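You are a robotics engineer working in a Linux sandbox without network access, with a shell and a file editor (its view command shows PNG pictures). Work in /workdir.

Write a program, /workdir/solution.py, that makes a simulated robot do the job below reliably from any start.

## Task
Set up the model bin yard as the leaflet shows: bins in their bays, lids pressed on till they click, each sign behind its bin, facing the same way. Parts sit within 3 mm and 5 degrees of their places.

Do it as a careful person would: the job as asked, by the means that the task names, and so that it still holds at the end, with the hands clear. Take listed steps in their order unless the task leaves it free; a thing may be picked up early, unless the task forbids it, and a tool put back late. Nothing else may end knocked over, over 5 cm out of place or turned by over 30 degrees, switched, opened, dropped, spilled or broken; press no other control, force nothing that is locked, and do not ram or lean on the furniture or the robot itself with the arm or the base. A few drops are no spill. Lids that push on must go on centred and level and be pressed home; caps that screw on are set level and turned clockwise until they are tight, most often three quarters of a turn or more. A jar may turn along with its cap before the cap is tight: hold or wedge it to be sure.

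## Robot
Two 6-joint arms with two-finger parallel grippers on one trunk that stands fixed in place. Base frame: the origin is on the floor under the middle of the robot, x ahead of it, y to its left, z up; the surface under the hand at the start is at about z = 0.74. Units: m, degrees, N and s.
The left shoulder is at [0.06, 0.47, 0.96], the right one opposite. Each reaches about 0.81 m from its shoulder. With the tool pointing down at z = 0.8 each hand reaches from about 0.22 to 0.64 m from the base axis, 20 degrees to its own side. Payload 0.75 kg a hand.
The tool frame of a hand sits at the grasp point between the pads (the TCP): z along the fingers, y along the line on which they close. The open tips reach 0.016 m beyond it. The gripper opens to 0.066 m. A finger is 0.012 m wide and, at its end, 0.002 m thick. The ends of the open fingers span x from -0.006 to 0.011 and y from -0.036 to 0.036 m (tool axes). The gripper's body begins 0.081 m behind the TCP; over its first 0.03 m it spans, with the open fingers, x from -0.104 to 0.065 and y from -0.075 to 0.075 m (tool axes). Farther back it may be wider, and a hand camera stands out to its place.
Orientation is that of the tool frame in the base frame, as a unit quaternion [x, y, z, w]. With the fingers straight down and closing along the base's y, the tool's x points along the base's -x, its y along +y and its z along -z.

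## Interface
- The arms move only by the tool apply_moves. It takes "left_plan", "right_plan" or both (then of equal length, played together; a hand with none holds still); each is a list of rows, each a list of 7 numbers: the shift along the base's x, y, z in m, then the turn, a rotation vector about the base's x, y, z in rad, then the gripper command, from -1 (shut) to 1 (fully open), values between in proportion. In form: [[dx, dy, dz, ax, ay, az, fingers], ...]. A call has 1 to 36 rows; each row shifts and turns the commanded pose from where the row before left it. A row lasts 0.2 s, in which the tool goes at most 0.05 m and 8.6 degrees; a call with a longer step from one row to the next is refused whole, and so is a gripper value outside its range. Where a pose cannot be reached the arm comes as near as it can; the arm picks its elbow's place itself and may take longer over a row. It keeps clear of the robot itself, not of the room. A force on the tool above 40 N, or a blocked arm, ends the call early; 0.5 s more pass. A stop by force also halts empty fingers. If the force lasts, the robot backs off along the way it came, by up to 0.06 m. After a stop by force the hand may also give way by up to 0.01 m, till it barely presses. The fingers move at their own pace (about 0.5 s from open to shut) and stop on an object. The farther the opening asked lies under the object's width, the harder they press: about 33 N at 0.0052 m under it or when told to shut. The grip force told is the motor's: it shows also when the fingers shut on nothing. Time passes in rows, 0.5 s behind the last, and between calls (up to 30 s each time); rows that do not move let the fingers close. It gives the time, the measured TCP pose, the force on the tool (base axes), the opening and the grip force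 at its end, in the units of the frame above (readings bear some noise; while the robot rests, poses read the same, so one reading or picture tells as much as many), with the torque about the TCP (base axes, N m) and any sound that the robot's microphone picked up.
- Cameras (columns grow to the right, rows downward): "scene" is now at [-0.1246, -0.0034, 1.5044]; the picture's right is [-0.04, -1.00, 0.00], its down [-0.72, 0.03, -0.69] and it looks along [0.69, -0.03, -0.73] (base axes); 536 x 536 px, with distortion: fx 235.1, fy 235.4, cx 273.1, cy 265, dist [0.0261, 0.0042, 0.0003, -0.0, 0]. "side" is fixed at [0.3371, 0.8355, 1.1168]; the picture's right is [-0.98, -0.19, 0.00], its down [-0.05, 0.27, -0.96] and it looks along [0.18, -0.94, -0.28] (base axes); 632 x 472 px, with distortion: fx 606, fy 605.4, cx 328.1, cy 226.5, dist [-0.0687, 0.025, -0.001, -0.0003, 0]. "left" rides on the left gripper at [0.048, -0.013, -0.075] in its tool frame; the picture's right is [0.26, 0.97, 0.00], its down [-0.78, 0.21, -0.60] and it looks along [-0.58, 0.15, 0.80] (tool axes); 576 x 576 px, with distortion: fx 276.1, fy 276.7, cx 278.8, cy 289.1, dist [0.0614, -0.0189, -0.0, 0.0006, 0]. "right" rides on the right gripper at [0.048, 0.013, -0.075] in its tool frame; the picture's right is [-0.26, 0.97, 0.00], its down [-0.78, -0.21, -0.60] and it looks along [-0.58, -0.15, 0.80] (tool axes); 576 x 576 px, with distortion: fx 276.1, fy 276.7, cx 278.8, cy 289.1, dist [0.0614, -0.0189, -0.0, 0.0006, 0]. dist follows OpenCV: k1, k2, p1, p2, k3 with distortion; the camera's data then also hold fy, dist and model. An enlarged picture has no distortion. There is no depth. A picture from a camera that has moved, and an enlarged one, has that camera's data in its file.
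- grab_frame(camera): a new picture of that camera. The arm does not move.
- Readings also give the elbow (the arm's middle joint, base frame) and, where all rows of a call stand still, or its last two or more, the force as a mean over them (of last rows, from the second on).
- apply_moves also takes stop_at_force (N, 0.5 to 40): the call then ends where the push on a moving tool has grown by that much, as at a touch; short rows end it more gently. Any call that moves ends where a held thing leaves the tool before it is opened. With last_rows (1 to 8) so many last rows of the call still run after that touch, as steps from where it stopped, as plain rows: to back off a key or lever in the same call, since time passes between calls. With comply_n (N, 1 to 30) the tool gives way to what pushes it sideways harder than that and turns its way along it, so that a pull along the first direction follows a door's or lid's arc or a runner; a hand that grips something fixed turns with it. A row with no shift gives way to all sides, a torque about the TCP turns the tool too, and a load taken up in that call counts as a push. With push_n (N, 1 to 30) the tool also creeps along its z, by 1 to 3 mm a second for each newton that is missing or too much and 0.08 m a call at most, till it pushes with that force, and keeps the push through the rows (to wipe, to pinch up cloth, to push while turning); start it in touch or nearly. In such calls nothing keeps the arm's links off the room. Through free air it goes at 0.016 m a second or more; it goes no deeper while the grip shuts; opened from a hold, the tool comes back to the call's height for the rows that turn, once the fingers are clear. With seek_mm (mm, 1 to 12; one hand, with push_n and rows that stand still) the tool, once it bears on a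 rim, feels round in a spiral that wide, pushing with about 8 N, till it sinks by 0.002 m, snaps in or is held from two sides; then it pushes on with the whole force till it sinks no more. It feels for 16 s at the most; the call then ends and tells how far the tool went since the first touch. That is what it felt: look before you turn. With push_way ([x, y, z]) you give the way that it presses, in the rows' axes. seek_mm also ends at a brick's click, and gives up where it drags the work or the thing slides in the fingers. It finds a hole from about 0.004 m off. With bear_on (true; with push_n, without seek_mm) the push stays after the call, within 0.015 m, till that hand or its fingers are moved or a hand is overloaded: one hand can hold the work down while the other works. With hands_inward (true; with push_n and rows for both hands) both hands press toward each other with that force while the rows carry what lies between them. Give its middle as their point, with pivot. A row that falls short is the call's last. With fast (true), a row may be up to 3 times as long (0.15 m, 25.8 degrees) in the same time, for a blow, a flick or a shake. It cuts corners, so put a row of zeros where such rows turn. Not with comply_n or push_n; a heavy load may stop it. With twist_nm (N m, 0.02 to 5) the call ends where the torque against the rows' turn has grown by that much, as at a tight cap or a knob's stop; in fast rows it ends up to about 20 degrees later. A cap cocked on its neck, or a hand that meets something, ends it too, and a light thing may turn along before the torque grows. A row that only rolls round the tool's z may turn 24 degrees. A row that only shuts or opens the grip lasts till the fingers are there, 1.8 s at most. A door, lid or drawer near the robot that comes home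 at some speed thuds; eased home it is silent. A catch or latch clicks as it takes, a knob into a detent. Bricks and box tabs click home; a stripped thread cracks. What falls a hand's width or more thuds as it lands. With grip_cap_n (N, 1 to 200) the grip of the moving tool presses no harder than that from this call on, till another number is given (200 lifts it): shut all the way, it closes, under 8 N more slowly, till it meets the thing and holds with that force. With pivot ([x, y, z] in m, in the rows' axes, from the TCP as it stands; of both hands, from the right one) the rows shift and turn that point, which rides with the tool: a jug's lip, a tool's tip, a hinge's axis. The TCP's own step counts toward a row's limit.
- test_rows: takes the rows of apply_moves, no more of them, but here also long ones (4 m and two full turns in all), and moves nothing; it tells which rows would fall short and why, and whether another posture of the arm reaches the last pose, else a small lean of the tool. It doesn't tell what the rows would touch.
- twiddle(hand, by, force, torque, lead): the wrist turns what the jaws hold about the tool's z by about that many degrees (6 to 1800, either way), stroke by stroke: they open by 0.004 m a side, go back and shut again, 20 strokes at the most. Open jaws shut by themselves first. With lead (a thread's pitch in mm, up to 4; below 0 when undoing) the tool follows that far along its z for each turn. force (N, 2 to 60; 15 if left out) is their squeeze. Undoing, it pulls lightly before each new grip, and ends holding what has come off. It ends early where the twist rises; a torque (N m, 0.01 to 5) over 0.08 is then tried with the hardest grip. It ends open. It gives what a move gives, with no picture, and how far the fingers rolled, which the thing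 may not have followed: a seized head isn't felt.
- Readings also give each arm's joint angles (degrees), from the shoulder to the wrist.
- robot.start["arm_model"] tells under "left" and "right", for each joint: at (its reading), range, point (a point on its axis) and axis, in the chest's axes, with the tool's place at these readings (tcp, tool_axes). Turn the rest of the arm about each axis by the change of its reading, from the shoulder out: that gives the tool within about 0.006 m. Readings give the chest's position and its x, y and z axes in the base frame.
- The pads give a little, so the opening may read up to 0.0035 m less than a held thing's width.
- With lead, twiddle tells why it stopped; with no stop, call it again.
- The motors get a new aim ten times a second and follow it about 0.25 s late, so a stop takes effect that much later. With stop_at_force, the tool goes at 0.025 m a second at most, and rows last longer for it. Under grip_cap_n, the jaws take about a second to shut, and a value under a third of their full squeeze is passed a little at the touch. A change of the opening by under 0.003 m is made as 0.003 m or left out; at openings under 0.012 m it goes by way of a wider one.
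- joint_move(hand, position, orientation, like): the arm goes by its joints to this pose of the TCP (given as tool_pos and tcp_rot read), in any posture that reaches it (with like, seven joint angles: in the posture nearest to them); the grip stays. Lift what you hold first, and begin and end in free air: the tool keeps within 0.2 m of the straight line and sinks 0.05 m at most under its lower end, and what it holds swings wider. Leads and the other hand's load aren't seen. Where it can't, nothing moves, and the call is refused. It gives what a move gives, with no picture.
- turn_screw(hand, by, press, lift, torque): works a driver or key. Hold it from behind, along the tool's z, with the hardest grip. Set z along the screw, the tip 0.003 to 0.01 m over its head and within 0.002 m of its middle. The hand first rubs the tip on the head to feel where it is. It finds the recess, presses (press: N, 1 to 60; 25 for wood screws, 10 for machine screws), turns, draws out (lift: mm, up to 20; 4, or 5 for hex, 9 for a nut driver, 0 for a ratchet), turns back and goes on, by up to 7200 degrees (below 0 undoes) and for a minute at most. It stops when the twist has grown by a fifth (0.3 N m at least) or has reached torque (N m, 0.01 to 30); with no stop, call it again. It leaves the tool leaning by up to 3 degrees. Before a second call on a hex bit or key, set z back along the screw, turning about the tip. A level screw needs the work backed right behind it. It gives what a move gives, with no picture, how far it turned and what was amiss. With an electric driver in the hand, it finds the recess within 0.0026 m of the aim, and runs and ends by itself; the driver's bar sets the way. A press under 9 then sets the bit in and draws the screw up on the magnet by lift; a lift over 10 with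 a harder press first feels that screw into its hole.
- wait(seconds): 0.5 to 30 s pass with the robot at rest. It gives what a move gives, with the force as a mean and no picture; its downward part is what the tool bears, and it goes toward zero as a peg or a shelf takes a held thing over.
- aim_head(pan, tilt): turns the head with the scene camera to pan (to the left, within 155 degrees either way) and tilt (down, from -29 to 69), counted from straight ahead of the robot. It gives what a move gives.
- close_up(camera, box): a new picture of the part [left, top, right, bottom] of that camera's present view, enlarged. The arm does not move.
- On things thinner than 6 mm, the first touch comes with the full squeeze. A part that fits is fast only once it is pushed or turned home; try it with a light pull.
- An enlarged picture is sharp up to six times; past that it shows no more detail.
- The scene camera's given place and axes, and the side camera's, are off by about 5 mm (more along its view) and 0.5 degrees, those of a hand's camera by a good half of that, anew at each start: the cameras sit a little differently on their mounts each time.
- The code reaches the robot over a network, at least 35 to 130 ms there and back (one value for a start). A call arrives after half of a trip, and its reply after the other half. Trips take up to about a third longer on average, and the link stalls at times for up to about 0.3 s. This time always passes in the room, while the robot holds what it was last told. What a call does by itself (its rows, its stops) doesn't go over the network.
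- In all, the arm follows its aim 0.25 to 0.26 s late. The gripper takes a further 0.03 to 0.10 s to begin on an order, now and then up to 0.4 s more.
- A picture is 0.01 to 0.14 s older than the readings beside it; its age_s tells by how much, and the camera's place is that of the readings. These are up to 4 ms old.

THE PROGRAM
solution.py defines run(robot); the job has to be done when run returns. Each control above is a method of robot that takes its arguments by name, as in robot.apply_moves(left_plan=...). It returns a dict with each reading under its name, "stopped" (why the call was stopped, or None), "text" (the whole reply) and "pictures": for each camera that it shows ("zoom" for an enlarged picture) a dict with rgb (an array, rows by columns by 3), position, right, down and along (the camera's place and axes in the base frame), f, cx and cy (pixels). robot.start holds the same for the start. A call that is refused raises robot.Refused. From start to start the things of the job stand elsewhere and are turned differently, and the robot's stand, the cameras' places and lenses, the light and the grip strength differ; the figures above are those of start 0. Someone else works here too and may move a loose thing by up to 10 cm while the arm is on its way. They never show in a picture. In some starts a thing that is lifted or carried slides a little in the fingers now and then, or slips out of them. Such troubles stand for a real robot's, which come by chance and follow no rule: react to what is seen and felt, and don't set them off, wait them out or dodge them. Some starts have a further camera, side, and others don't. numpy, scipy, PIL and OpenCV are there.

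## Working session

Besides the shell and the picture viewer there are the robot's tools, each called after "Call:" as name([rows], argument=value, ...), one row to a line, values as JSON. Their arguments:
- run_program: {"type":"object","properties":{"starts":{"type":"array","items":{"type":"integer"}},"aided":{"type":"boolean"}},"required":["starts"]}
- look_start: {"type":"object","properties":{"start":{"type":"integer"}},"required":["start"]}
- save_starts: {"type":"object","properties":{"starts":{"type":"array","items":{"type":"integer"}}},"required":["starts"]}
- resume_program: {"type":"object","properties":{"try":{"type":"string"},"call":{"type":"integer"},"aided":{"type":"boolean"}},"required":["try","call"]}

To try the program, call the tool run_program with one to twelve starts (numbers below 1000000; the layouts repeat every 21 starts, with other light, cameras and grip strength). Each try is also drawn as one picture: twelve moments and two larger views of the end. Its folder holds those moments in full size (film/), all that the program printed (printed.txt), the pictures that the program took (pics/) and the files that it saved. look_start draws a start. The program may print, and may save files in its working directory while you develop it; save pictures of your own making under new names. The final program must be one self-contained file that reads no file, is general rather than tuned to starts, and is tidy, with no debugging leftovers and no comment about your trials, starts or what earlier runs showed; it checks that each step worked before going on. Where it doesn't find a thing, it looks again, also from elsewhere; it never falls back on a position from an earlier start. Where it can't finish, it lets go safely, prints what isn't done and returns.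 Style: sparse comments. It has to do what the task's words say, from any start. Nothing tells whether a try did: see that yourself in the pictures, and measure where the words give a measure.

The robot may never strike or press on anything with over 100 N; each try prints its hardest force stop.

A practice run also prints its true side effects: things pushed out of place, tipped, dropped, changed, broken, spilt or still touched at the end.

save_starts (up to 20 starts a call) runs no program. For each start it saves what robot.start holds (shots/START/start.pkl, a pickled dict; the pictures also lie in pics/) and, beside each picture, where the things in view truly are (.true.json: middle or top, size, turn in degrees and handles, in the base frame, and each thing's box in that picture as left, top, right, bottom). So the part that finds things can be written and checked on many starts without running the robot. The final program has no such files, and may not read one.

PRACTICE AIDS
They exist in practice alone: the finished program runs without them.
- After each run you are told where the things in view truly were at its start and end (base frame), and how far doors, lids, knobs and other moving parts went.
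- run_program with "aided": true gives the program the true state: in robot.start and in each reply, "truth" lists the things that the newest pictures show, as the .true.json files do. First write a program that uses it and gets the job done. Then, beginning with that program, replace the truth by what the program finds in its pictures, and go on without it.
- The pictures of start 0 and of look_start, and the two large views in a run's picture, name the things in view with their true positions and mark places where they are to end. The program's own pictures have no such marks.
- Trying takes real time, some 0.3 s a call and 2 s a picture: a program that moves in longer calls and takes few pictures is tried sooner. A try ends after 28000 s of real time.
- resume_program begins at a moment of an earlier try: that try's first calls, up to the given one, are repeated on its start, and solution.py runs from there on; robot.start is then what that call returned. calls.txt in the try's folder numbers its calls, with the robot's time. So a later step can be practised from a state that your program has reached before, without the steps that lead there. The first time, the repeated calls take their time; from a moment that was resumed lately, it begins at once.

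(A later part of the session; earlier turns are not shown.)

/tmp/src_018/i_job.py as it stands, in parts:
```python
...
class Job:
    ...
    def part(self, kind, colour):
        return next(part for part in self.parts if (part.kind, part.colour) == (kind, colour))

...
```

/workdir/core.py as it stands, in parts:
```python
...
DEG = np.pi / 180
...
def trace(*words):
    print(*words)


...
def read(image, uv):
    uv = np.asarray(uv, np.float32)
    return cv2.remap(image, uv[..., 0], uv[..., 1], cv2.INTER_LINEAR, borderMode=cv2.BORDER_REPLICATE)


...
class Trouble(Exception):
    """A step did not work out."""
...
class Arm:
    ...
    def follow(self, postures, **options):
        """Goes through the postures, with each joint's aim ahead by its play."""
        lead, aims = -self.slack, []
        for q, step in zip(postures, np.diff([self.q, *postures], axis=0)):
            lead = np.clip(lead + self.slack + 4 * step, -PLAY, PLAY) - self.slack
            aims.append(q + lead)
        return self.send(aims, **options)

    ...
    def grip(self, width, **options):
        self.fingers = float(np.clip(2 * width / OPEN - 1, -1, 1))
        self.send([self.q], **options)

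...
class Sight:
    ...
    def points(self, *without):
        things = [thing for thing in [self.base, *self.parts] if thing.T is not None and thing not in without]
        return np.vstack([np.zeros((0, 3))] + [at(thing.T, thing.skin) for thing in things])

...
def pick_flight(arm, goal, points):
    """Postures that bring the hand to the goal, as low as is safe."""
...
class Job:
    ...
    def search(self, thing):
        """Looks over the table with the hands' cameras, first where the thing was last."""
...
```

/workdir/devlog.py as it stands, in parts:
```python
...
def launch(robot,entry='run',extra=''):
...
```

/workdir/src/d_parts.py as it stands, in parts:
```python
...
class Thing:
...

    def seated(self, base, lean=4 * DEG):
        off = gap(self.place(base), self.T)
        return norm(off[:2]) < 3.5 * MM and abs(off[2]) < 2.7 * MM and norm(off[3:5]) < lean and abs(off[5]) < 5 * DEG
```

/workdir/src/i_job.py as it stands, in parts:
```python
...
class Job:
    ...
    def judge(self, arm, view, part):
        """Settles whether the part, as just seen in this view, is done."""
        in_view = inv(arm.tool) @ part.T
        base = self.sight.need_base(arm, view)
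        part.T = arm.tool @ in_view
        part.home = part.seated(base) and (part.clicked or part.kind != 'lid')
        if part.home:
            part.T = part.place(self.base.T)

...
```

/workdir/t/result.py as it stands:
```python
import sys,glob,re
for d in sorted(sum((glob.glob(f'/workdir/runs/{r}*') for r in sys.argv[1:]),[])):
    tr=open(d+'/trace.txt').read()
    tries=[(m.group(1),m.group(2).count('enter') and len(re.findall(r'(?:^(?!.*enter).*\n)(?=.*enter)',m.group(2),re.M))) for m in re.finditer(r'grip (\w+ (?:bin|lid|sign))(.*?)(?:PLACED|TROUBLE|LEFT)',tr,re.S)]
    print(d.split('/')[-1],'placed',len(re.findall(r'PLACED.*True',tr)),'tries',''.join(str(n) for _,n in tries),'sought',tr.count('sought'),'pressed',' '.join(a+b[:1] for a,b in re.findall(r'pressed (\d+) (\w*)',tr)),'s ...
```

View /workdir/runs/019_start14/film.png

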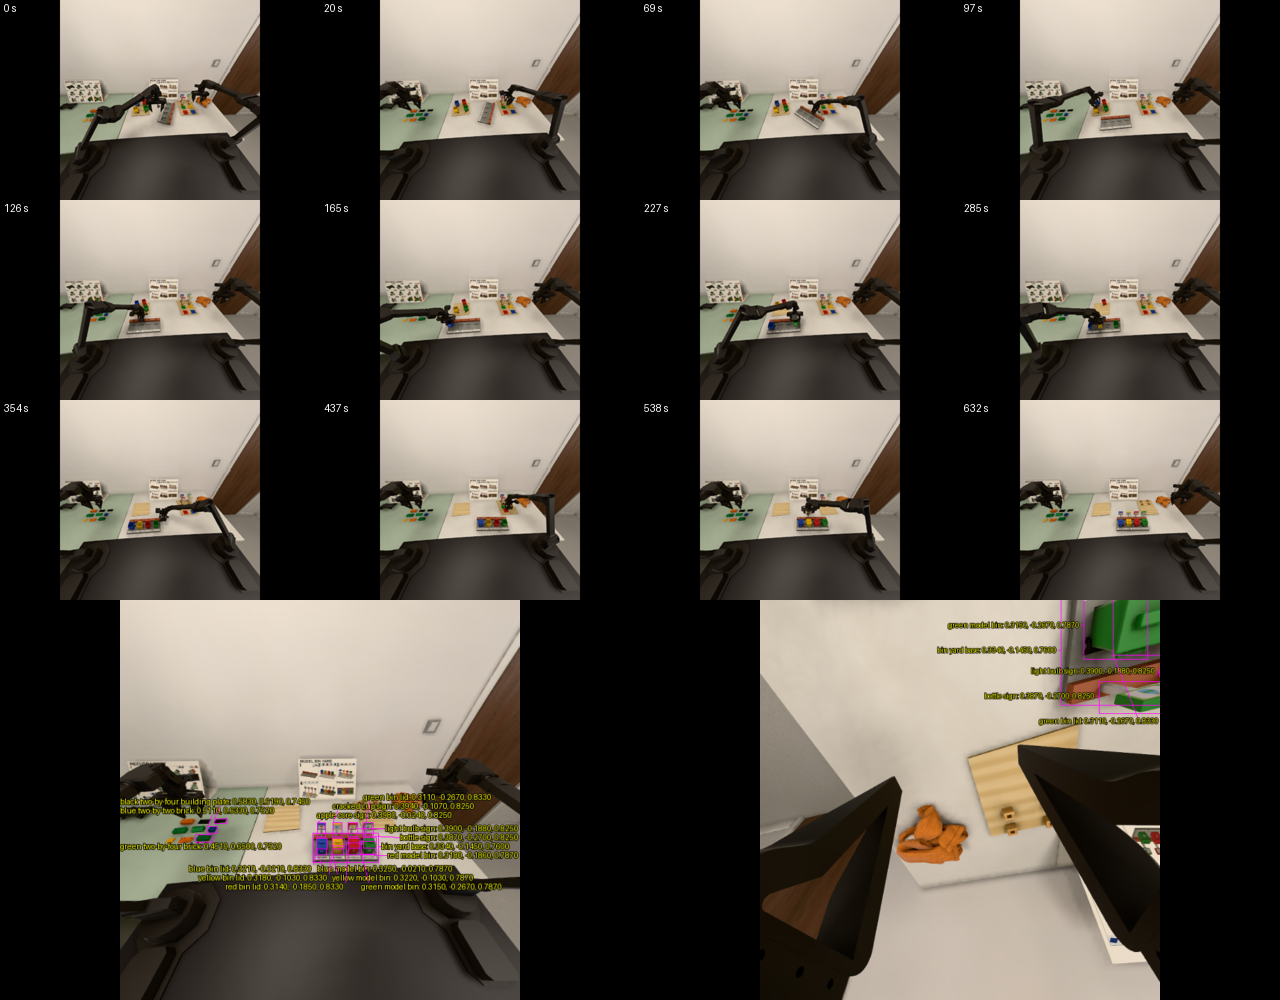

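```bash
cd /workdir && python3 - <<'E'
def sub(path,old,new):
    s=open(path).read(); assert old in s,(path,old[:60]); open(path,'w').write(s.replace(old,new,1))
sub('src/i_job.py',"part.home = part.seated(base) and (part.clicked or part.kind != 'lid')","part.home = part.clicked and part.seated(base, 8 * DEG) if part.kind == 'lid' else part.seated(base, 4 * DEG)")
sub('src/d_parts.py',"def seated(self, base, lean=4 * DEG):","def seated(self, base, lean):")
E
./py t/rep.py 019_start15 new 136 | tail -2; tail -5 /tmp/trace.txt | cut -c1-140; rm -rf runs/00[0-9]_*/pics runs/01[0-9]_*/pics
```

```text
call 119: grab_frame but log has apply_moves
[113] hover [-1.8  0.7 12.5  0.1  1.   1. ]
[114] hover [ 0.1  1.6 10.8  0.4  0.5  0.7]
[115] hover [-0.6 -0.2 12.   0.3  0.4  0.6]
[116] enter [-1.4 -1.2 12.2  0.1  0.6  0.6] [ 3.9 -6.5 -5.2]
[117] enter [-2.6  0.8 10.9  0.4  0.9  0.6] [  6.2 -10.9  -3.1]
```

Call:
run_program(starts=[15,1,3,9,19,20], aided=true)

```text
start 15: the program ran to its end; ended at 565 s after 450 calls; force stops 0; side effects: none; picture: runs/020_start15/film.png
truly, at the start (base frame, m): bin yard base middle [0.515, -0.037, 0.76], turned -99.0 degrees; blue model bin middle [0.65, 0.337, 0.786], turned -81.0 degrees; apple core sign middle [0.69, -0.302, 0.815], turned -90.0 degrees; yellow model bin middle [0.562, 0.344, 0.786], turned 31.0 degrees; cracked cup sign middle [0.63, -0.402, 0.815], turned -90.0 degrees; red model bin middle [0.647, 0.23, 0.786], turned 6.0 degrees; light bulb sign middle [0.63, -0.302, 0.815], turned -90.0 degrees; green model bin middle [0.542, 0.224, 0.786], turned -99.0 degrees; bottle sign middle [0.69, -0.402, 0.815], turned -90.0 degrees; blue bin lid middle [0.486, -0.402, 0.76], turned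 -90.0 degrees; yellow bin lid middle [0.573, -0.402, 0.76], turned -90.0 degrees; red bin lid middle [0.486, -0.302, 0.76], turned -90.0 degrees; green bin lid middle [0.573, -0.302, 0.76], turned -90.0 degrees; green two-by-four brick middle [0.451, 0.7, 0.752], turned 91.0 degrees; blue two-by-two brick middle [0.511, 0.683, 0.752], turned -92.0 degrees; black two-by-four building plate middle [0.583, 0.669, 0.745], turned -89.0 degrees
truly, at the end (base frame, m): bin yard base middle [0.334, -0.142, 0.76], turned -91.0 degrees; blue model bin middle [0.322, -0.019, 0.787], turned -91.0 degrees; apple core sign middle [0.394, -0.02, 0.825], turned -91.0 degrees; yellow model bin middle [0.32, -0.101, 0.787], turned -91.0 degrees; cracked cup sign middle [0.393, -0.102, 0.825], turned -91.0 degrees; red model bin middle [0.321, -0.183, 0.787], turned -91.0 degrees; light bulb sign middle [0.392, -0.184, 0.825], turned -91.0 degrees; green model bin middle [0.319, -0.265, 0.787], turned -91.0 degrees; bottle sign middle [0.39, -0.266, 0.825], turned -91.0 degrees; blue bin lid middle [0.318, -0.019, 0.833], turned -91.0 degrees; yellow bin lid middle [0.316, -0.101, 0.833], turned -90.0 degrees; red bin lid middle [0.317, -0.183, 0.833], turned -90.0 degrees; green bin lid middle [0.315, -0.265, 0.833], turned -91.0 degrees; green two-by-four brick middle [0.451, 0.7, 0.752], turned 91.0 degrees; blue two-by-two brick middle [0.511, 0.683, 0.752], turned -92.0 degrees; lid and sign board middle [0.584, -0.352, 0.755], turned -90.0 degrees
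The bin yard is set up.

start 1: the program ran to its end; ended at 582 s after 444 calls; force stops 0; side effects: none; picture: runs/020_start1/film.png
truly, at the start (base frame, m): bin yard base middle [0.558, -0.085, 0.76], turned -87.0 degrees; blue model bin middle [0.634, 0.297, 0.786], turned 83.0 degrees; apple core sign middle [0.69, -0.352, 0.815], turned -90.0 degrees; yellow model bin middle [0.542, 0.297, 0.786], turned -176.0 degrees; cracked cup sign middle [0.63, -0.452, 0.815], turned -90.0 degrees; red model bin middle [0.64, 0.184, 0.786], turned -1.0 degrees; light bulb sign middle [0.63, -0.352, 0.815], turned -90.0 degrees; green model bin middle [0.525, 0.204, 0.786], turned 110.0 degrees; bottle sign middle [0.69, -0.452, 0.815], turned -90.0 degrees; blue bin lid middle [0.469, -0.452, 0.76], turned -120.0 degrees; yellow bin lid middle [0.573, -0.452, 0.76], turned -90.0 degrees; red bin lid middle [0.486, -0.352, 0.76], turned -90.0 degrees; green bin lid middle [0.56, -0.371, 0.76], turned -17.0 degrees; green two-by-four brick middle [0.451, 0.65, 0.752], turned 91.0 degrees; blue two-by-two brick middle [0.511, 0.633, 0.752], turned -92.0 degrees; lid and sign board middle [0.585, -0.402, 0.755], turned -90.0 degrees
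truly, at the end (base frame, m): bin yard base middle [0.336, -0.141, 0.76], turned -91.0 degrees; blue model bin middle [0.325, -0.018, 0.787], turned -91.0 degrees; apple core sign middle [0.396, -0.018, 0.825], turned -91.0 degrees; yellow model bin middle [0.323, -0.099, 0.787], turned -92.0 degrees; cracked cup sign middle [0.395, -0.101, 0.825], turned -91.0 degrees; red model bin middle [0.322, -0.182, 0.787], turned -90.0 degrees; light bulb sign middle [0.393, -0.183, 0.825], turned -90.0 degrees; green model bin middle [0.321, -0.263, 0.787], turned -91.0 degrees; bottle sign middle [0.392, -0.265, 0.825], turned -91.0 degrees; blue bin lid middle [0.321, -0.018, 0.833], turned -91.0 degrees; yellow bin lid middle [0.319, -0.099, 0.833], turned -91.0 degrees; red bin lid middle [0.318, -0.181, 0.833], turned -91.0 degrees; green bin lid middle [0.317, -0.263, 0.833], turned -91.0 degrees; green two-by-four brick middle [0.451, 0.65, 0.752], turned 91.0 degrees; blue two-by-two brick middle [0.511, 0.633, 0.752], turned -92.0 degrees; lid and sign board middle [0.584, -0.402, 0.755], turned -90.0 degrees
the base is not where it was
The bin yard is set up.

start 3: the program ran to its end; ended at 594 s after 501 calls; force stops 0; side effects: none; picture: runs/020_start3/film.png
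truly, at the start (base frame, m): bin yard base middle [0.602, -0.091, 0.76], turned -93.0 degrees; blue model bin middle [0.642, 0.304, 0.786], turned -81.0 degrees; apple core sign middle [0.69, -0.349, 0.815], turned -90.0 degrees; yellow model bin middle [0.529, 0.298, 0.786], turned -169.0 degrees; cracked cup sign middle [0.629, -0.449, 0.815], turned -90.0 degrees; red model bin middle [0.622, 0.186, 0.786], turned 112.0 degrees; light bulb sign middle [0.63, -0.349, 0.815], turned -90.0 degrees; green model bin middle [0.533, 0.192, 0.786], turned -99.0 degrees; bottle sign middle [0.689, -0.449, 0.815], turned -90.0 degrees; blue bin lid middle [0.471, -0.439, 0.76], turned -134.0 degrees; yellow bin lid middle [0.573, -0.449, 0.76], turned -90.0 degrees; red bin lid middle [0.486, -0.349, 0.76], turned -90.0 degrees; green bin lid middle [0.573, -0.349, 0.76], turned -90.0 degrees; lid and sign board middle [0.584, -0.399, 0.755], turned -90.0 degrees; model bin board middle [0.584, 0.248, 0.744], turned -89.0 degrees
truly, at the end (base frame, m): bin yard base middle [0.327, -0.144, 0.76], turned -93.0 degrees; blue model bin middle [0.32, -0.021, 0.787], turned -93.0 degrees; apple core sign middle [0.392, -0.024, 0.825], turned -94.0 degrees; yellow model bin middle [0.316, -0.102, 0.787], turned -93.0 degrees; cracked cup sign middle [0.387, -0.106, 0.825], turned -94.0 degrees; red model bin middle [0.31, -0.184, 0.787], turned -93.0 degrees; light bulb sign middle [0.383, -0.188, 0.825], turned -94.0 degrees; green model bin middle [0.306, -0.266, 0.787], turned -94.0 degrees; bottle sign middle [0.378, -0.27, 0.825], turned -94.0 degrees; blue bin lid middle [0.316, -0.02, 0.833], turned -93.0 degrees; yellow bin lid middle [0.312, -0.102, 0.833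], turned -93.0 degrees; red bin lid middle [0.306, -0.184, 0.833], turned -92.0 degrees; green bin lid middle [0.302, -0.266, 0.833], turned -94.0 degrees; green two-by-four brick middle [0.451, 0.65, 0.752], turned 91.0 degrees; blue two-by-two brick middle [0.511, 0.633, 0.752], turned -92.0 degrees; lid and sign board middle [0.585, -0.399, 0.755], turned -90.0 degrees
The bin yard is set up.

start 9: the program ran to its end; ended at 555 s after 428 calls; force stops 1, the hardest at 40 N; side effects: none; picture: runs/020_start9/film.png
truly, at the start (base frame, m): bin yard base middle [0.568, -0.036, 0.76], turned -88.0 degrees; blue model bin middle [0.645, 0.324, 0.786], turned -80.0 degrees; apple core sign middle [0.69, -0.302, 0.815], turned -90.0 degrees; yellow model bin middle [0.532, 0.316, 0.786], turned -168.0 degrees; cracked cup sign middle [0.63, -0.402, 0.815], turned -90.0 degrees; red model bin middle [0.644, 0.218, 0.786], turned 7.0 degrees; light bulb sign middle [0.63, -0.302, 0.815], turned -90.0 degrees; green model bin middle [0.545, 0.189, 0.786], turned -75.0 degrees; bottle sign middle [0.69, -0.402, 0.815], turned -90.0 degrees; blue bin lid middle [0.486, -0.402, 0.76], turned -90.0 degrees; yellow bin lid middle [0.573, -0.402, 0.76], turned -90.0 degrees; red bin lid middle [0.481, -0.287, 0.76], turned -40.0 degrees; green bin lid middle [0.573, -0.302, 0.76], turned -90.0 degrees; green two-by-four brick middle [0.451, 0.7, 0.752], turned 91.0 degrees; blue two-by-two brick middle [0.511, 0.683, 0.752], turned -92.0 degrees; black two-by-four building plate middle [0.583, 0.669, 0.745], turned -89.0 degrees
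truly, at the end (base frame, m): bin yard base middle [0.332, -0.14, 0.76], turned -92.0 degrees; blue model bin middle [0.322, -0.016, 0.787], turned -92.0 degrees; apple core sign middle [0.394, -0.019, 0.825], turned -92.0 degrees; yellow model bin middle [0.319, -0.099, 0.787], turned -92.0 degrees; cracked cup sign middle [0.391, -0.101, 0.825], turned -92.0 degrees; red model bin middle [0.317, -0.18, 0.787], turned -92.0 degrees; light bulb sign middle [0.389, -0.183, 0.825], turned -92.0 degrees; green model bin middle [0.314, -0.262, 0.787], turned -92.0 degrees; bottle sign middle [0.386, -0.264, 0.825], turned -92.0 degrees; blue bin lid middle [0.318, -0.016, 0.833], turned -92.0 degrees; yellow bin lid middle [0.315, -0.099, 0.833], turned -92.0 degrees; red bin lid middle [0.313, -0.18, 0.833], turned -91.0 degrees; green bin lid middle [0.31, -0.262, 0.833], turned -92.0 degrees; green two-by-four brick middle [0.451, 0.7, 0.752], turned 91.0 degrees; blue two-by-two brick middle [0.511, 0.683, 0.752], turned -92.0 degrees; lid and sign board middle [0.585, -0.352, 0.755], turned -90.0 degrees
The bin yard is set up.

start 19: the program ran to its end; ended at 523 s after 433 calls; force stops 0; side effects: none; picture: runs/020_start19/film.png
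truly, at the start (base frame, m): bin yard base middle [0.574, -0.051, 0.76], turned -90.0 degrees; blue model bin middle [0.647, 0.321, 0.786], turned -87.0 degrees; apple core sign middle [0.69, -0.302, 0.815], turned -90.0 degrees; yellow model bin middle [0.534, 0.326, 0.786], turned -175.0 degrees; cracked cup sign middle [0.63, -0.402, 0.815], turned -90.0 degrees; red model bin middle [0.634, 0.216, 0.786], turned 0.0 degrees; light bulb sign middle [0.63, -0.302, 0.815], turned -90.0 degrees; green model bin middle [0.529, 0.22, 0.786], turned -105.0 degrees; bottle sign middle [0.69, -0.402, 0.815], turned -90.0 degrees; blue bin lid middle [0.487, -0.402, 0.76], turned -90.0 degrees; yellow bin lid middle [0.574, -0.402, 0.76], turned -90.0 degrees; red bin lid middle [0.487, -0.302, 0.76], turned -90.0 degrees; green bin lid middle [0.574, -0.302, 0.76], turned -90.0 degrees; green two-by-four brick middle [0.451, 0.7, 0.752], turned 91.0 degrees; blue two-by-two brick middle [0.511, 0.683, 0.752], turned -92.0 degrees; black two-by-four building plate middle [0.582, 0.669, 0.745], turned -89.0 degrees
truly, at the end (base frame, m): bin yard base middle [0.334, -0.141, 0.76], turned -90.0 degrees; blue model bin middle [0.32, -0.018, 0.787], turned -90.0 degrees; apple core sign middle [0.392, -0.018, 0.825], turned -90.0 degrees; yellow model bin middle [0.32, -0.1, 0.787], turned -90.0 degrees; cracked cup sign middle [0.392, -0.1, 0.825], turned -90.0 degrees; red model bin middle [0.319, -0.182, 0.787], turned -90.0 degrees; light bulb sign middle [0.392, -0.182, 0.825], turned -90.0 degrees; green model bin middle [0.319, -0.264, 0.787], turned -90.0 degrees; bottle sign middle [0.392, -0.264, 0.825], turned -90.0 degrees; blue bin lid middle [0.316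, -0.018, 0.833], turned -90.0 degrees; yellow bin lid middle [0.316, -0.1, 0.833], turned -89.0 degrees; red bin lid middle [0.315, -0.182, 0.833], turned -90.0 degrees; green bin lid middle [0.315, -0.264, 0.833], turned -90.0 degrees; green two-by-four brick middle [0.451, 0.7, 0.752], turned 91.0 degrees; blue two-by-two brick middle [0.511, 0.683, 0.752], turned -92.0 degrees; lid and sign board middle [0.585, -0.352, 0.755], turned -90.0 degrees
The bin yard is set up.

start 20: the program ran to its end; ended at 578 s after 450 calls; force stops 0; side effects: none; picture: runs/020_start20/film.png
truly, at the start (base frame, m): bin yard base middle [0.593, -0.043, 0.76], turned -95.0 degrees; blue model bin middle [0.627, 0.305, 0.786], turned 110.0 degrees; apple core sign middle [0.69, -0.302, 0.815], turned -90.0 degrees; yellow model bin middle [0.511, 0.318, 0.786], turned -165.0 degrees; cracked cup sign middle [0.63, -0.402, 0.815], turned -90.0 degrees; red model bin middle [0.629, 0.226, 0.786], turned 10.0 degrees; light bulb sign middle [0.63, -0.302, 0.815], turned -90.0 degrees; green model bin middle [0.524, 0.212, 0.786], turned -95.0 degrees; bottle sign middle [0.69, -0.402, 0.815], turned -90.0 degrees; blue bin lid middle [0.486, -0.402, 0.76], turned -90.0 degrees; yellow bin lid middle [0.573, -0.402, 0.76], turned -90.0 degrees; red bin lid middle [0.472, -0.316, 0.76], turned 2.0 degrees; green bin lid middle [0.573, -0.302, 0.76], turned -90.0 degrees; lid and sign board middle [0.585, -0.352, 0.755], turned -90.0 degrees; model bin board middle [0.57, 0.272, 0.744], turned -85.0 degrees
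truly, at the end (base frame, m): bin yard base middle [0.335, -0.139, 0.76], turned -91.0 degrees; blue model bin middle [0.321, -0.016, 0.787], turned -90.0 degrees; apple core sign middle [0.394, -0.016, 0.825], turned -91.0 degrees; yellow model bin middle [0.321, -0.098, 0.787], turned -91.0 degrees; cracked cup sign middle [0.393, -0.098, 0.825], turned -90.0 degrees; red model bin middle [0.32, -0.18, 0.787], turned -91.0 degrees; light bulb sign middle [0.392, -0.18, 0.825], turned -90.0 degrees; green model bin middle [0.319, -0.262, 0.787], turned -90.0 degrees; bottle sign middle [0.392, -0.262, 0.825], turned -91.0 degrees; blue bin lid middle [0.317, -0.016, 0.833], turned -91.0 degrees; yellow bin lid middle [0.317, -0.098, 0.833], turned -90.0 degrees; red bin lid middle [0.316, -0.18, 0.833], turned 89.0 degrees; green bin lid middle [0.315, -0.262, 0.833], turned -91.0 degrees; green two-by-four brick middle [0.451, 0.7, 0.752], turned 91.0 degrees; blue two-by-two brick middle [0.511, 0.683, 0.752], turned -92.0 degrees; lid and sign board middle [0.583, -0.353, 0.755], turned -90.0 degrees
the base slipped out
The bin yard is set up.
```

```bash
cd /workdir && ./py t/result.py 020 | cut -c1-330; grep -B7 -A4 'stopped in\|force' runs/020_start9/trace.txt | grep -v -- '->' | cut -c1-210 | head -30; grep -B5 -m1 'TROUBLE' runs/020_start1/trace.txt | cut -c1-140;  grep -B6 -m1 'TROUBLE' runs/020_start20/trace.txt | cut -c1-170
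```

```text
020_start1 placed 12 tries 211111111221 sought 0 pressed 18s 18s 18s 18s slides 3 ['[15 51s] TROUBLE the base is not where it was', '[444 582s] cpu 97']
020_start15 placed 12 tries 122121111121 sought 0 pressed 18s 18s 18s 18s slides 3 ['[450 565s] cpu 92']
020_start19 placed 12 tries 111111111121 sought 0 pressed 18s 18s 18s 18s slides 3 ['[433 523s] cpu 79']
020_start20 placed 12 tries 121111111111 sought 0 pressed 18s 18s 18s 18s slides 5 ['[48 86s] TROUBLE the base slipped out', '[450 578s] cpu 91']
020_start3 placed 12 tries 111311111112 sought 0 pressed 18s 18s 18s 18s slides 5 ['[501 594s] cpu 90']
020_start9 placed 12 tries 121111111111 sought 0 pressed 18s 18s 18s 18s slides 4 ['[428 555s] cpu 110']
[49 101s]   base left 1.0 766 [-0.  -0.7  0.2  0.1 -0.2  0.2]
[52 106s]   base left 0.98 536 [ 0.   0.2  0.1 -0.1 -0.1 -0.1]
[54 107s]   base left 0.98 511 [-0.2  0.2 -0.  -0.  -0.1 -0. ]
[58 112s] grip base 0.0278 [ 0.7 -0.2  2.7 -0.1 -0.4  0.1]
[60 114s]    ! ['stopped in row 3 (left hand): the force on the tool passed its limit at 40 N (the readings are from after the stop); the commanded pose is now the measured one']
[61 114s]   track 0.95 0 err[2.3 2.2 0. ] yaw 0.3 tilt 0.0/0 0.028 [-15.1  16.3   1.6] [-0.4 -0.4  0.1 -1.5 -0.6  0.2]
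[66 119s]   base left 0.96 618 [-0.3 -0.  -0.1 -0.   0.  -0. ]
[66 119s] base off [-57.043 116.822   0.      0.      0.     -3.312]
[12 15s] survey green sign 0.83 err[ 1.5 -2.3 -2.1] yaw 0.5 tilt 0.1/0
[12 15s] base off [-232.347  235.073    0.       0.       0.      -3.41 ]
[12 15s] slide right [20.    58.    29.667] [-0.342  0.259 -0.903] 39 40
[15 51s]   base right 0.08 51 [ 2.6 -1.2  5.7 -0.   0.5  9.1]
[15 51s]   base right 0.13 61 [-25.1 -23.8   2.8  -0.1  -0.1  -1. ]
[15 51s] TROUBLE the base is not where it was
[38 75s]   base right 0.97 279 [-0.   0.   0.2  0.   0.   0. ]
[38 75s]     -> err[12.4 -4.7  0. ] yaw 0.1 tilt 0.0/0 [-0.8 -0.3  0.5  0.8 -3.7 -0.8]
[42 78s] grip base 0.0312 [-1.2  0.4  0.  -0.3 -0.1  0.2]
[45 82s]   track 0.92 0 err[12.9 -5.1 -4. ] yaw -0.3 tilt 0.0/4 0.03 [19.8  6.9 -7.7] [  3.9   1.3 -10.4   0.3  -1.1  -1.1]
[47 83s]   track 0.95 0 err[11.6 -3.8  0. ] yaw -0.4 tilt 0.0/0 0.03 [17.9  7.8 -6.3] [-2.  -0.8  5.4 -0.5  0.   0.9]
[48 86s]    ! ['stopped in row 5 (right hand): the held thing left the tool; the commanded pose is now the measured one']
[48 86s] TROUBLE the base slipped out
```

```bash
cd /workdir && sed -n '58,62p' runs/020_start9/calls.txt | cut -c1-200; grep -E '^\[(4[0-9]|5[0-9]|6[0-9]|7[0-9]|8[0-9]) ' runs/020_start9/trace.txt | grep -E 'slide|track|base off' | cut -c1-170; python3 - <<'E'
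import re,glob
for d in sorted(glob.glob('/workdir/runs/0[12][089]_*/trace.txt')):
    held=None;k=0;out=[]
    for l in open(d):
        if m:=re.search(r'grip (\w+ (?:bin|lid|sign))',l): held=m.group(1);k=0
        elif re.search('enter|down|TROUBLE',l): held=None
        elif held and (m:=re.search(r'\[(\d+) .*    '+held+r' ([\d.]+) \d+ [\d.]+ \[(.*)\]',l)):
            v=list(map(float,m.group(3).split()));k+=1
            if max(map(abs,v[:3]))>(4 if k==1 else 1.5) or max(map(abs,v[3:]))>(5 if k==1 else 2): out.append((m.group(1),held,k,v))
    print(d.split('/')[-2],out)
E
```

```text
58 111.7 s apply_moves
59 113.1 s apply_moves
60 114.0 s apply_moves
61 114.1 s grab_frame
62 115.0 s apply_moves
[42 83s] base off [-61.635 123.478   0.      0.      0.     -2.585]
[42 83s] slide left [-20.  58.  23.] [ 0.  0. -1.] 13 13
[61 114s]   track 0.95 0 err[2.3 2.2 0. ] yaw 0.3 tilt 0.0/0 0.028 [-15.1  16.3   1.6] [-0.4 -0.4  0.1 -1.5 -0.6  0.2]
[66 119s] base off [-57.043 116.822   0.      0.      0.     -3.312]
[66 119s] slide left [-20.  58.  23.] [ 0.  0. -1.] 13 13
[75 129s]   track 0.99 0 err[1.4 2.5 0. ] yaw -0.3 tilt 0.0/0 0.0278 [ 11.4 -14.6 -13.6] [ 0.2 -0.8 -1.  -1.1 -0.8  0.7]
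[77 130s]   track 0.99 0 err[1.4 1.7 0. ] yaw 0.2 tilt 0.0/0 0.028 [ 10.5 -12.3 -16.9] [ 0.5 -0.3 -1.2  0.2 -0.7  0.3]
[79 132s]   track 0.99 0 err[ 2.3  2.2 -3. ] yaw 0.5 tilt 0.0/1 0.0282 [  9.3  -8.5 -16.8] [ 0.2  0.7 -3.6  0.3  0.3 -0.2]
[81 133s]   track 0.99 0 err[ 2.2  2.4 -3. ] yaw 0.5 tilt 0.0/1 0.0282 [  3.2  -1.6 -11.4] [ 0.   0.2 -0.3  0.1 -0.1 -0.1]
[86 138s] base off [ 4.544 -3.75   0.     0.     0.    -0.989]
018_start11 [('379', 'green sign', 2, [1.0, 0.1, -0.7, -0.2, 2.1, -0.6])]
018_start12 []
018_start7 []
019_start13 [('129', 'blue bin', 2, [-0.2, 0.1, 7.5, 0.3, -0.1, 0.3]), ('303', 'blue lid', 2, [1.2, -0.3, -0.5, -6.8, -0.7, 2.9]), ('372', 'green lid', 2, [0.3, -0.2, -4.0, 0.8, -2.6, -0.4])]
019_start14 [('260', 'blue lid', 2, [0.4, 0.7, 0.8, -2.2, 0.8, 0.2]), ('289', 'red lid', 3, [0.2, 0.2, -0.5, 1.1, 2.1, -0.2]), ('413', 'green sign', 2, [-1.2, 0.2, 0.7, -0.5, -2.4, -0.4])]
019_start15 [('81', 'blue bin', 2, [-0.6, 0.0, 11.6, 0.0, -2.0, 1.2]), ('100', 'green bin', 4, [1.0, 0.3, -0.0, 0.9, 8.2, -1.3]), ('100', 'green bin', 5, [2.2, -0.1, 1.4, 5.6, -4.4, 3.3]), ('100', 'green bin', 6, [-6.6, -0.3, 2.8, 2.3, 10.0, -7.5]), ('100', 'green bin', 7, [2.4, -1.0, 3.7, 5.2, -6.0, 3.4]), ('259', 'yellow bin', 1, [1.4, -2.0, -2.1, -10.1, -6.0, -0.6]), ('259', 'yellow bin', 2, [1.6, -2.2, -2.2, -10.2, -6.0, -0.7]), ('259', 'yellow bin', 3, [1.6, -2.2, -2.2, -10.2, -6.0, -0.7]), ('259', 'yellow bin', 4, [1.8, -3.1, -2.2, -4.9, -2.6, 0.0]), ('259', 'yellow bin', 5, [1.1, 0.6, 2.3, -5.4, -3.4, -2.4]), ('259', 'yellow bin', 6, [1.4, -2.5, -1.2, 5.3, 3.6, 0.2]), ('259', 'yellow bin', 7, [-0.5, 0.9, -2.0, 7.1, 4.3, 0.5]), ('261', 'yellow bin', 11, [-3.0, 0.3, 0.5, -1.0, 6.5, -0.7]), ('261', 'yellow bin', 12, [0.4, 0.0, -0.6, 0.2, -9.8, -0.7]), ('261', 'yellow bin',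 13, [1.4, 1.1, -0.6, 1.0, -3.7, 2.1]), ('261', 'yellow bin', 14, [3.6, -1.3, 1.8, 1.6, -7.4, 3.1]), ('264', 'yellow bin', 18, [-0.8, -0.0, 0.5, -0.3, 9.9, 0.2]), ('264', 'yellow bin', 19, [3.2, -0.1, -0.3, 2.6, -4.5, 2.6]), ('264', 'yellow bin', 20, [1.7, 1.1, -0.6, 1.1, -4.1, 2.1]), ('264', 'yellow bin', 21, [2.6, 0.0, 0.5, 3.5, -13.2, 1.4])]
019_start7 [('92', 'yellow bin', 2, [0.0, -0.4, 5.0, 0.1, -0.1, -0.0]), ('253', 'blue lid', 2, [0.9, 1.3, 2.2, 0.4, -1.0, -0.1]), ('331', 'yellow lid', 2, [-0.4, -0.2, -4.0, -1.1, -0.1, 0.0]), ('354', 'yellow sign', 2, [0.3, -0.2, -5.3, -0.0, -0.3, -0.2]), ('379', 'red sign', 1, [0.2, -0.4, -4.9, -0.0, -0.1, 0.1])]
020_start1 [('130', 'green bin', 2, [0.5, -0.5, 4.2, -0.3, -0.8, 0.2]), ('236', 'red lid', 3, [0.0, 0.3, -6.1, 0.5, -0.5, 0.3]), ('278', 'green lid', 2, [0.0, -0.0, -2.5, 1.4, -0.0, 0.0]), ('298', 'yellow lid', 2, [-0.1, 0.0, -3.0, -0.2, 0.1, -0.6])]
020_start15 [('83', 'blue bin', 2, [-0.1, -0.0, 6.7, 0.3, -0.1, 0.3]), ('109', 'green bin', 2, [0.3, -0.0, -1.1, 0.4, -3.9, 0.4]), ('234', 'red lid', 2, [0.1, 0.2, -4.5, 0.8, -0.1, -0.2])]
020_start19 [('161', 'red bin', 1, [-1.4, 0.3, 2.9, 0.2, -6.6, -0.7]), ('222', 'blue lid', 2, [0.4, 0.6, 0.3, -1.7, 3.0, -0.3])]
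020_start20 [('153', 'yellow bin', 2, [1.1, 0.1, -1.6, -0.2, -5.1, -0.5]), ('313', 'green lid', 2, [-0.2, 0.0, 0.4, -0.1, -2.2, -0.2])]
020_start3 [('119', 'blue bin', 2, [0.0, 0.2, 2.4, 0.6, -0.1, 0.2]), ('309', 'blue lid', 2, [0.1, 0.9, 0.8, -2.1, -1.4, 0.9]), ('431', 'green sign', 2, [0.1, -0.1, -2.3, -0.1, 0.3, -0.4])]
020_start9 [('126', 'green bin', 5, [-1.6, -2.5, -0.8, 0.6, -0.3, 2.3]), ('126', 'green bin', 6, [-1.2, -0.5, 0.2, -1.7, -8.5, -0.2]), ('126', 'green bin', 7, [-6.9, -1.6, 1.7, -0.4, 14.8, -6.6]), ('126', 'green bin', 8, [4.4, -0.5, 3.2, 0.3, -0.8, 0.2]), ('128', 'green bin', 12, [-0.4, 0.2, -0.2, -0.9, 8.9, -1.5]), ('128', 'green bin', 13, [-1.0, -0.1, 0.8, -0.3, -9.2, 0.1]), ('128', 'green bin', 14, [-4.6, -1.7, -0.0, -4.8, 3.3, 3.6]), ('128', 'green bin', 15, [1.1, 0.1, 3.4, 4.1, -9.3, 1.1]), ('157', 'yellow bin', 2, [-0.2, -0.3, 4.2, -0.3, 0.2, -0.1]), ('178', 'red bin', 2, [0.1, -0.9, -0.2, -4.7, 0.4, 0.1]), ('352', 'red sign', 1, [0.9, -0.2, -4.4, 0.0, 0.1, 0.7])]
```

```bash
cd /workdir && cat > hook.py <<'E'

import random as _random
_fly = Job.fly
def _dropping_fly(self, arm, goal):
    import sys
    if not hasattr(self, 'rng'):
        self.rng = _random.Random(str(self.robot.start['left_tool_pos']))
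        self.doomed = {(k, self.rng.choice(list(COLUMNS))) for k in DROP_KINDS for _ in range(DROPS)}
    part = arm.held
    if part and (part.kind, part.colour) in self.doomed and sys._getframe(1).f_code.co_name == 'put':
        self.doomed.remove((part.kind, part.colour))
        P = pick_flight(arm, goal, self.sight.points(part))
        k = max(1, int(len(P) * self.rng.uniform(0, 1.05)))
        arm.follow(P[:k])
        trace('DROP', part.name, k, len(P), at(arm.tool @ arm.in_hand, [0, 0, 0]))
        w = arm.width
        arm.held = None
        arm.grip(min(OPEN, w + 0.012))
        part.T = arm.tool @ arm.in_hand
        raise Trouble(f'the {part.name} was dropped on purpose')
    return _fly(self, arm, goal)
Job.fly = _dropping_fly
DROP_KINDS, DROPS = ('bin', 'lid', 'sign'), 1
E
cat > solution.py <<'E'
import sys,os; sys.path.insert(0,'/workdir')
import devlog
def run(robot):
    devlog.launch(robot,extra=open('/workdir/hook.py').read() if os.path.exists('/workdir/hook.py') else '')
E
sed -i 's/(?:TROUBLE|CRASH|cpu|LEFT|PLACED.\*False)/(?:TROUBLE|CRASH|cpu|LEFT|DROP|PLACED.*False)/' t/result.py
```

```text
(no output)
```

Call:
run_program(starts=[17,18,21,23], aided=true)

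```text
start 17: the program ran to its end; ended at 934 s after 488 calls; force stops 6, the hardest at 41 N; side effects: none; picture: runs/021_start17/film.png
truly, at the start (base frame, m): bin yard base middle [0.521, -0.055, 0.76], turned -8.0 degrees; blue model bin middle [0.616, 0.376, 0.786], turned 153.0 degrees; apple core sign middle [0.69, -0.302, 0.815], turned -90.0 degrees; yellow model bin middle [0.502, 0.32, 0.786], turned -158.0 degrees; cracked cup sign middle [0.63, -0.402, 0.815], turned -90.0 degrees; red model bin middle [0.643, 0.266, 0.786], turned 162.0 degrees; light bulb sign middle [0.63, -0.302, 0.815], turned -90.0 degrees; green model bin middle [0.527, 0.217, 0.786], turned -88.0 degrees; bottle sign middle [0.69, -0.402, 0.815], turned -90.0 degrees; blue bin lid middle [0.487, -0.402, 0.76], turned -90.0 degrees; yellow bin lid middle [0.574, -0.402, 0.76], turned -90.0 degrees; red bin lid middle [0.487, -0.302, 0.76], turned -90.0 degrees; green bin lid middle [0.574, -0.302, 0.76], turned -90.0 degrees; model bin board middle [0.566, 0.282, 0.744], turned -78.0 degrees
truly, at the end (base frame, m): bin yard base middle [0.336, -0.139, 0.76], turned -91.0 degrees; blue model bin middle [0.324, -0.015, 0.787], turned -91.0 degrees; apple core sign middle [0.691, -0.301, 0.815], turned -90.0 degrees; yellow model bin middle [0.322, -0.097, 0.787], turned -90.0 degrees; cracked cup sign middle [0.631, -0.401, 0.815], turned -90.0 degrees; red model bin middle [0.322, -0.179, 0.787], turned -91.0 degrees; light bulb sign middle [0.63, -0.299, 0.815], turned -90.0 degrees; green model bin middle [0.32, -0.261, 0.787], turned -91.0 degrees; bottle sign middle [0.691, -0.401, 0.815], turned -90.0 degrees; blue bin lid middle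 [0.346, -0.06, 0.784], turned 170.0 degrees; yellow bin lid middle [0.318, -0.097, 0.833], turned 89.0 degrees; red bin lid middle [0.318, -0.179, 0.833], turned -91.0 degrees; green bin lid middle [0.316, -0.261, 0.833], turned 89.0 degrees; green two-by-four brick middle [0.451, 0.7, 0.752], turned 91.0 degrees; blue two-by-two brick middle [0.511, 0.683, 0.752], turned -92.0 degrees; lid and sign board middle [0.586, -0.352, 0.755], turned -90.0 degrees
the green bin was dropped on purpose
the blue lid was dropped on purpose
the fingers missed the green lid
the fingers missed the green lid
the fingers missed the green lid
the fingers missed the green lid
the fingers missed the yellow lid
the fingers missed the yellow lid
the fingers missed the blue lid
the blue lid cannot be taken
the blue lid cannot be taken
the blue lid cannot be taken
the blue lid cannot be taken
the blue lid cannot be taken
Not done: blue lid, blue sign, yellow sign, red sign, green sign

start 18: the program ran to its end; ended at 987 s after 325 calls; force stops 0; side effects: none; picture: runs/021_start18/film.png
truly, at the start (base frame, m): bin yard base middle [0.559, 0.053, 0.76], turned -81.0 degrees; blue model bin middle [0.624, 0.449, 0.786], turned -71.0 degrees; apple core sign middle [0.69, -0.202, 0.815], turned -90.0 degrees; yellow model bin middle [0.529, 0.425, 0.786], turned 40.0 degrees; cracked cup sign middle [0.63, -0.302, 0.815], turned -90.0 degrees; red model bin middle [0.627, 0.349, 0.786], turned -160.0 degrees; light bulb sign middle [0.63, -0.202, 0.815], turned -90.0 degrees; green model bin middle [0.538, 0.318, 0.786], turned -89.0 degrees; bottle sign middle [0.69, -0.302, 0.815], turned -90.0 degrees; blue bin lid middle [0.486, -0.302, 0.76],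 turned -90.0 degrees; yellow bin lid middle [0.573, -0.302, 0.76], turned -90.0 degrees; red bin lid middle [0.49, -0.219, 0.76], turned 171.0 degrees; green bin lid middle [0.573, -0.202, 0.76], turned -90.0 degrees; model bin board middle [0.577, 0.383, 0.744], turned -79.0 degrees
truly, at the end (base frame, m): bin yard base middle [0.325, 0.159, 0.76], turned -88.0 degrees; blue model bin middle [0.306, 0.281, 0.787], turned -88.0 degrees; apple core sign middle [0.69, -0.202, 0.815], turned -90.0 degrees; yellow model bin middle [0.318, 0.199, 0.797], turned -73.0 degrees; cracked cup sign middle [0.63, -0.302, 0.815], turned -90.0 degrees; red model bin middle [0.312, 0.118, 0.787], turned -87.0 degrees; light bulb sign middle [0.63, -0.202, 0.815], turned -90.0 degrees; green model bin middle [0.315, 0.036, 0.787], turned -88.0 degrees; bottle sign middle [0.69, -0.302, 0.815], turned -90.0 degrees; blue bin lid middle [0.486, -0.302, 0.76], turned -90.0 degrees; yellow bin lid middle [0.573, -0.302, 0.76], turned -90.0 degrees; red bin lid middle [0.49, -0.219, 0.76], turned 171.0 degrees; green bin lid middle [0.573, -0.202, 0.76], turned -90.0 degrees; model bin board middle [0.577, 0.384, 0.744], turned -79.0 degrees; green two-by-four brick middle [0.451, 0.8, 0.752], turned 91.0 degrees
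the yellow bin was dropped on purpose
the yellow bin is not where it was
the yellow bin cannot be taken
the yellow bin is not where it was
the yellow bin is not where it was
the yellow bin is not where it was
the yellow bin is not where it was
the yellow bin is not where it was
the yellow bin is not where it was
the yellow bin is not where it was
the yellow bin is not where it was
the yellow bin is not where it was
the yellow bin is not where it was
the yellow bin is not where it was
Not done: yellow bin, blue lid, yellow lid, red lid, green lid, blue sign, yellow sign, red sign, green sign

start 21: the program ran to its end; ended at 780 s after 283 calls; force stops 0; side effects: none; picture: runs/021_start21/film.png
truly, at the start (base frame, m): bin yard base middle [0.506, -0.038, 0.76], turned 4.0 degrees; blue model bin middle [0.633, 0.317, 0.786], turned -90.0 degrees; apple core sign middle [0.682, -0.295, 0.815], turned -93.0 degrees; yellow model bin middle [0.52, 0.329, 0.786], turned -178.0 degrees; cracked cup sign middle [0.616, -0.391, 0.815], turned -93.0 degrees; red model bin middle [0.633, 0.233, 0.786], turned -163.0 degrees; light bulb sign middle [0.622, -0.292, 0.815], turned -93.0 degrees; green model bin middle [0.49, 0.226, 0.786], turned -162.0 degrees; bottle sign middle [0.676, -0.395, 0.815], turned -93.0 degrees; blue bin lid middle [0.457, -0.38, 0.76], turned -97.0 degrees; yellow bin lid middle [0.541, -0.371, 0.76], turned 2.0 degrees; red bin lid middle [0.479, -0.283, 0.76], turned -93.0 degrees; green bin lid middle [0.565, -0.288, 0.76], turned -93.0 degrees; model bin board middle [0.566, 0.27, 0.744], turned -98.0 degrees; lid and sign board middle [0.574, -0.339, 0.755], turned -93.0 degrees
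truly, at the end (base frame, m): bin yard base middle [0.319, 0.145, 0.76], turned -91.0 degrees; blue model bin middle [0.306, 0.269, 0.787], turned -91.0 degrees; apple core sign middle [0.682, -0.295, 0.815], turned -93.0 degrees; yellow model bin middle [0.305, 0.186, 0.787], turned -91.0 degrees; cracked cup sign middle [0.616, -0.391, 0.815], turned -93.0 degrees; red model bin middle [0.438, 0.108, 0.767], turned -55.0 degrees; light bulb sign middle [0.622, -0.292, 0.815], turned -93.0 degrees; green model bin middle [0.304, 0.023, 0.787], turned -91.0 degrees; bottle sign middle [0.676, -0.395, 0.815], turned -93.0 degrees; blue bin lid middle [0.457, -0.38, 0.76], turned -97.0 degrees; yellow bin lid middle [0.541, -0.371, 0.76], turned 2.0 degrees; red bin lid middle [0.479, -0.283, 0.76], turned -93.0 degrees; green bin lid middle [0.565, -0.288, 0.76], turned -93.0 degrees; green two-by-four brick middle [0.451, 0.7, 0.752], turned 91.0 degrees; blue two-by-two brick middle [0.511, 0.683, 0.752], turned -92.0 degrees; lid and sign board middle [0.574, -0.339, 0.755], turned -93.0 degrees
the red bin was dropped on purpose
the red bin cannot be taken
the red bin cannot be taken
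the red bin cannot be taken
the red bin cannot be taken
the red bin cannot be taken
the red bin cannot be taken
the red bin cannot be taken
the red bin cannot be taken
the red bin cannot be taken
the red bin cannot be taken
the red bin cannot be taken
the red bin cannot be taken
the red bin cannot be taken
Not done: red bin, blue lid, yellow lid, red lid, green lid, blue sign, yellow sign, red sign, green sign

start 23: the program ran to its end; ended at 2791 s after 1167 calls; force stops 0; side effects: none; picture: runs/021_start23/film.png
truly, at the start (base frame, m): bin yard base middle [0.499, 0.06, 0.76], turned -32.0 degrees; blue model bin middle [0.613, 0.43, 0.786], turned -69.0 degrees; apple core sign middle [0.688, -0.193, 0.815], turned -90.0 degrees; yellow model bin middle [0.51, 0.419, 0.786], turned 124.0 degrees; cracked cup sign middle [0.628, -0.293, 0.815], turned -90.0 degrees; red model bin middle [0.633, 0.325, 0.786], turned 18.0 degrees; light bulb sign middle [0.628, -0.193, 0.815], turned -90.0 degrees; green model bin middle [0.531, 0.296, 0.786], turned -87.0 degrees; bottle sign middle [0.688, -0.293, 0.815], turned -90.0 degrees; blue bin lid middle [0.484, -0.292, 0.76], turned -90.0 degrees; yellow bin lid middle [0.571, -0.292, 0.76], turned -90.0 degrees; red bin lid middle [0.485, -0.192, 0.76], turned -90.0 degrees; green bin lid middle [0.572, -0.192, 0.76], turned -90.0 degrees; model bin board middle [0.568, 0.362, 0.744], turned -77.0 degrees
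truly, at the end (base frame, m): bin yard base middle [0.331, -0.145, 0.76], turned -91.0 degrees; blue model bin middle [0.319, -0.021, 0.787], turned -91.0 degrees; apple core sign middle [0.688, -0.193, 0.815], turned -90.0 degrees; yellow model bin middle [0.319, -0.103, 0.787], turned -91.0 degrees; cracked cup sign middle [0.628, -0.293, 0.815], turned -90.0 degrees; red model bin middle [0.316, -0.186, 0.787], turned -91.0 degrees; light bulb sign middle [0.628, -0.193, 0.815], turned -90.0 degrees; green model bin middle [0.316, -0.267, 0.787], turned -91.0 degrees; bottle sign middle [0.688, -0.293, 0.815], turned -90.0 degrees; blue bin lid middle [0.315, -0.021, 0.833], turned -91.0 degrees; yellow bin lid middle [0.43, -0.152, 0.754], turned -91.0 degrees; red bin lid middle [0.312, -0.186, 0.833], turned -91.0 degrees; green bin lid middle [0.312, -0.267, 0.833], turned -91.0 degrees; model bin board middle [0.568, 0.362, 0.744], turned -77.0 degrees
the blue bin was dropped on purpose
the yellow lid was dropped on purpose
the base is not where it was
the yellow bin cannot be taken
the yellow lid is not where it was
the fingers missed the yellow lid
the yellow lid is not where it was
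the yellow lid cannot be taken
the yellow lid cannot be taken
the yellow lid cannot be taken
the yellow lid cannot be taken
the yellow lid cannot be taken
the yellow lid cannot be taken
Not done: yellow lid, blue sign, yellow sign, red sign, green sign
```

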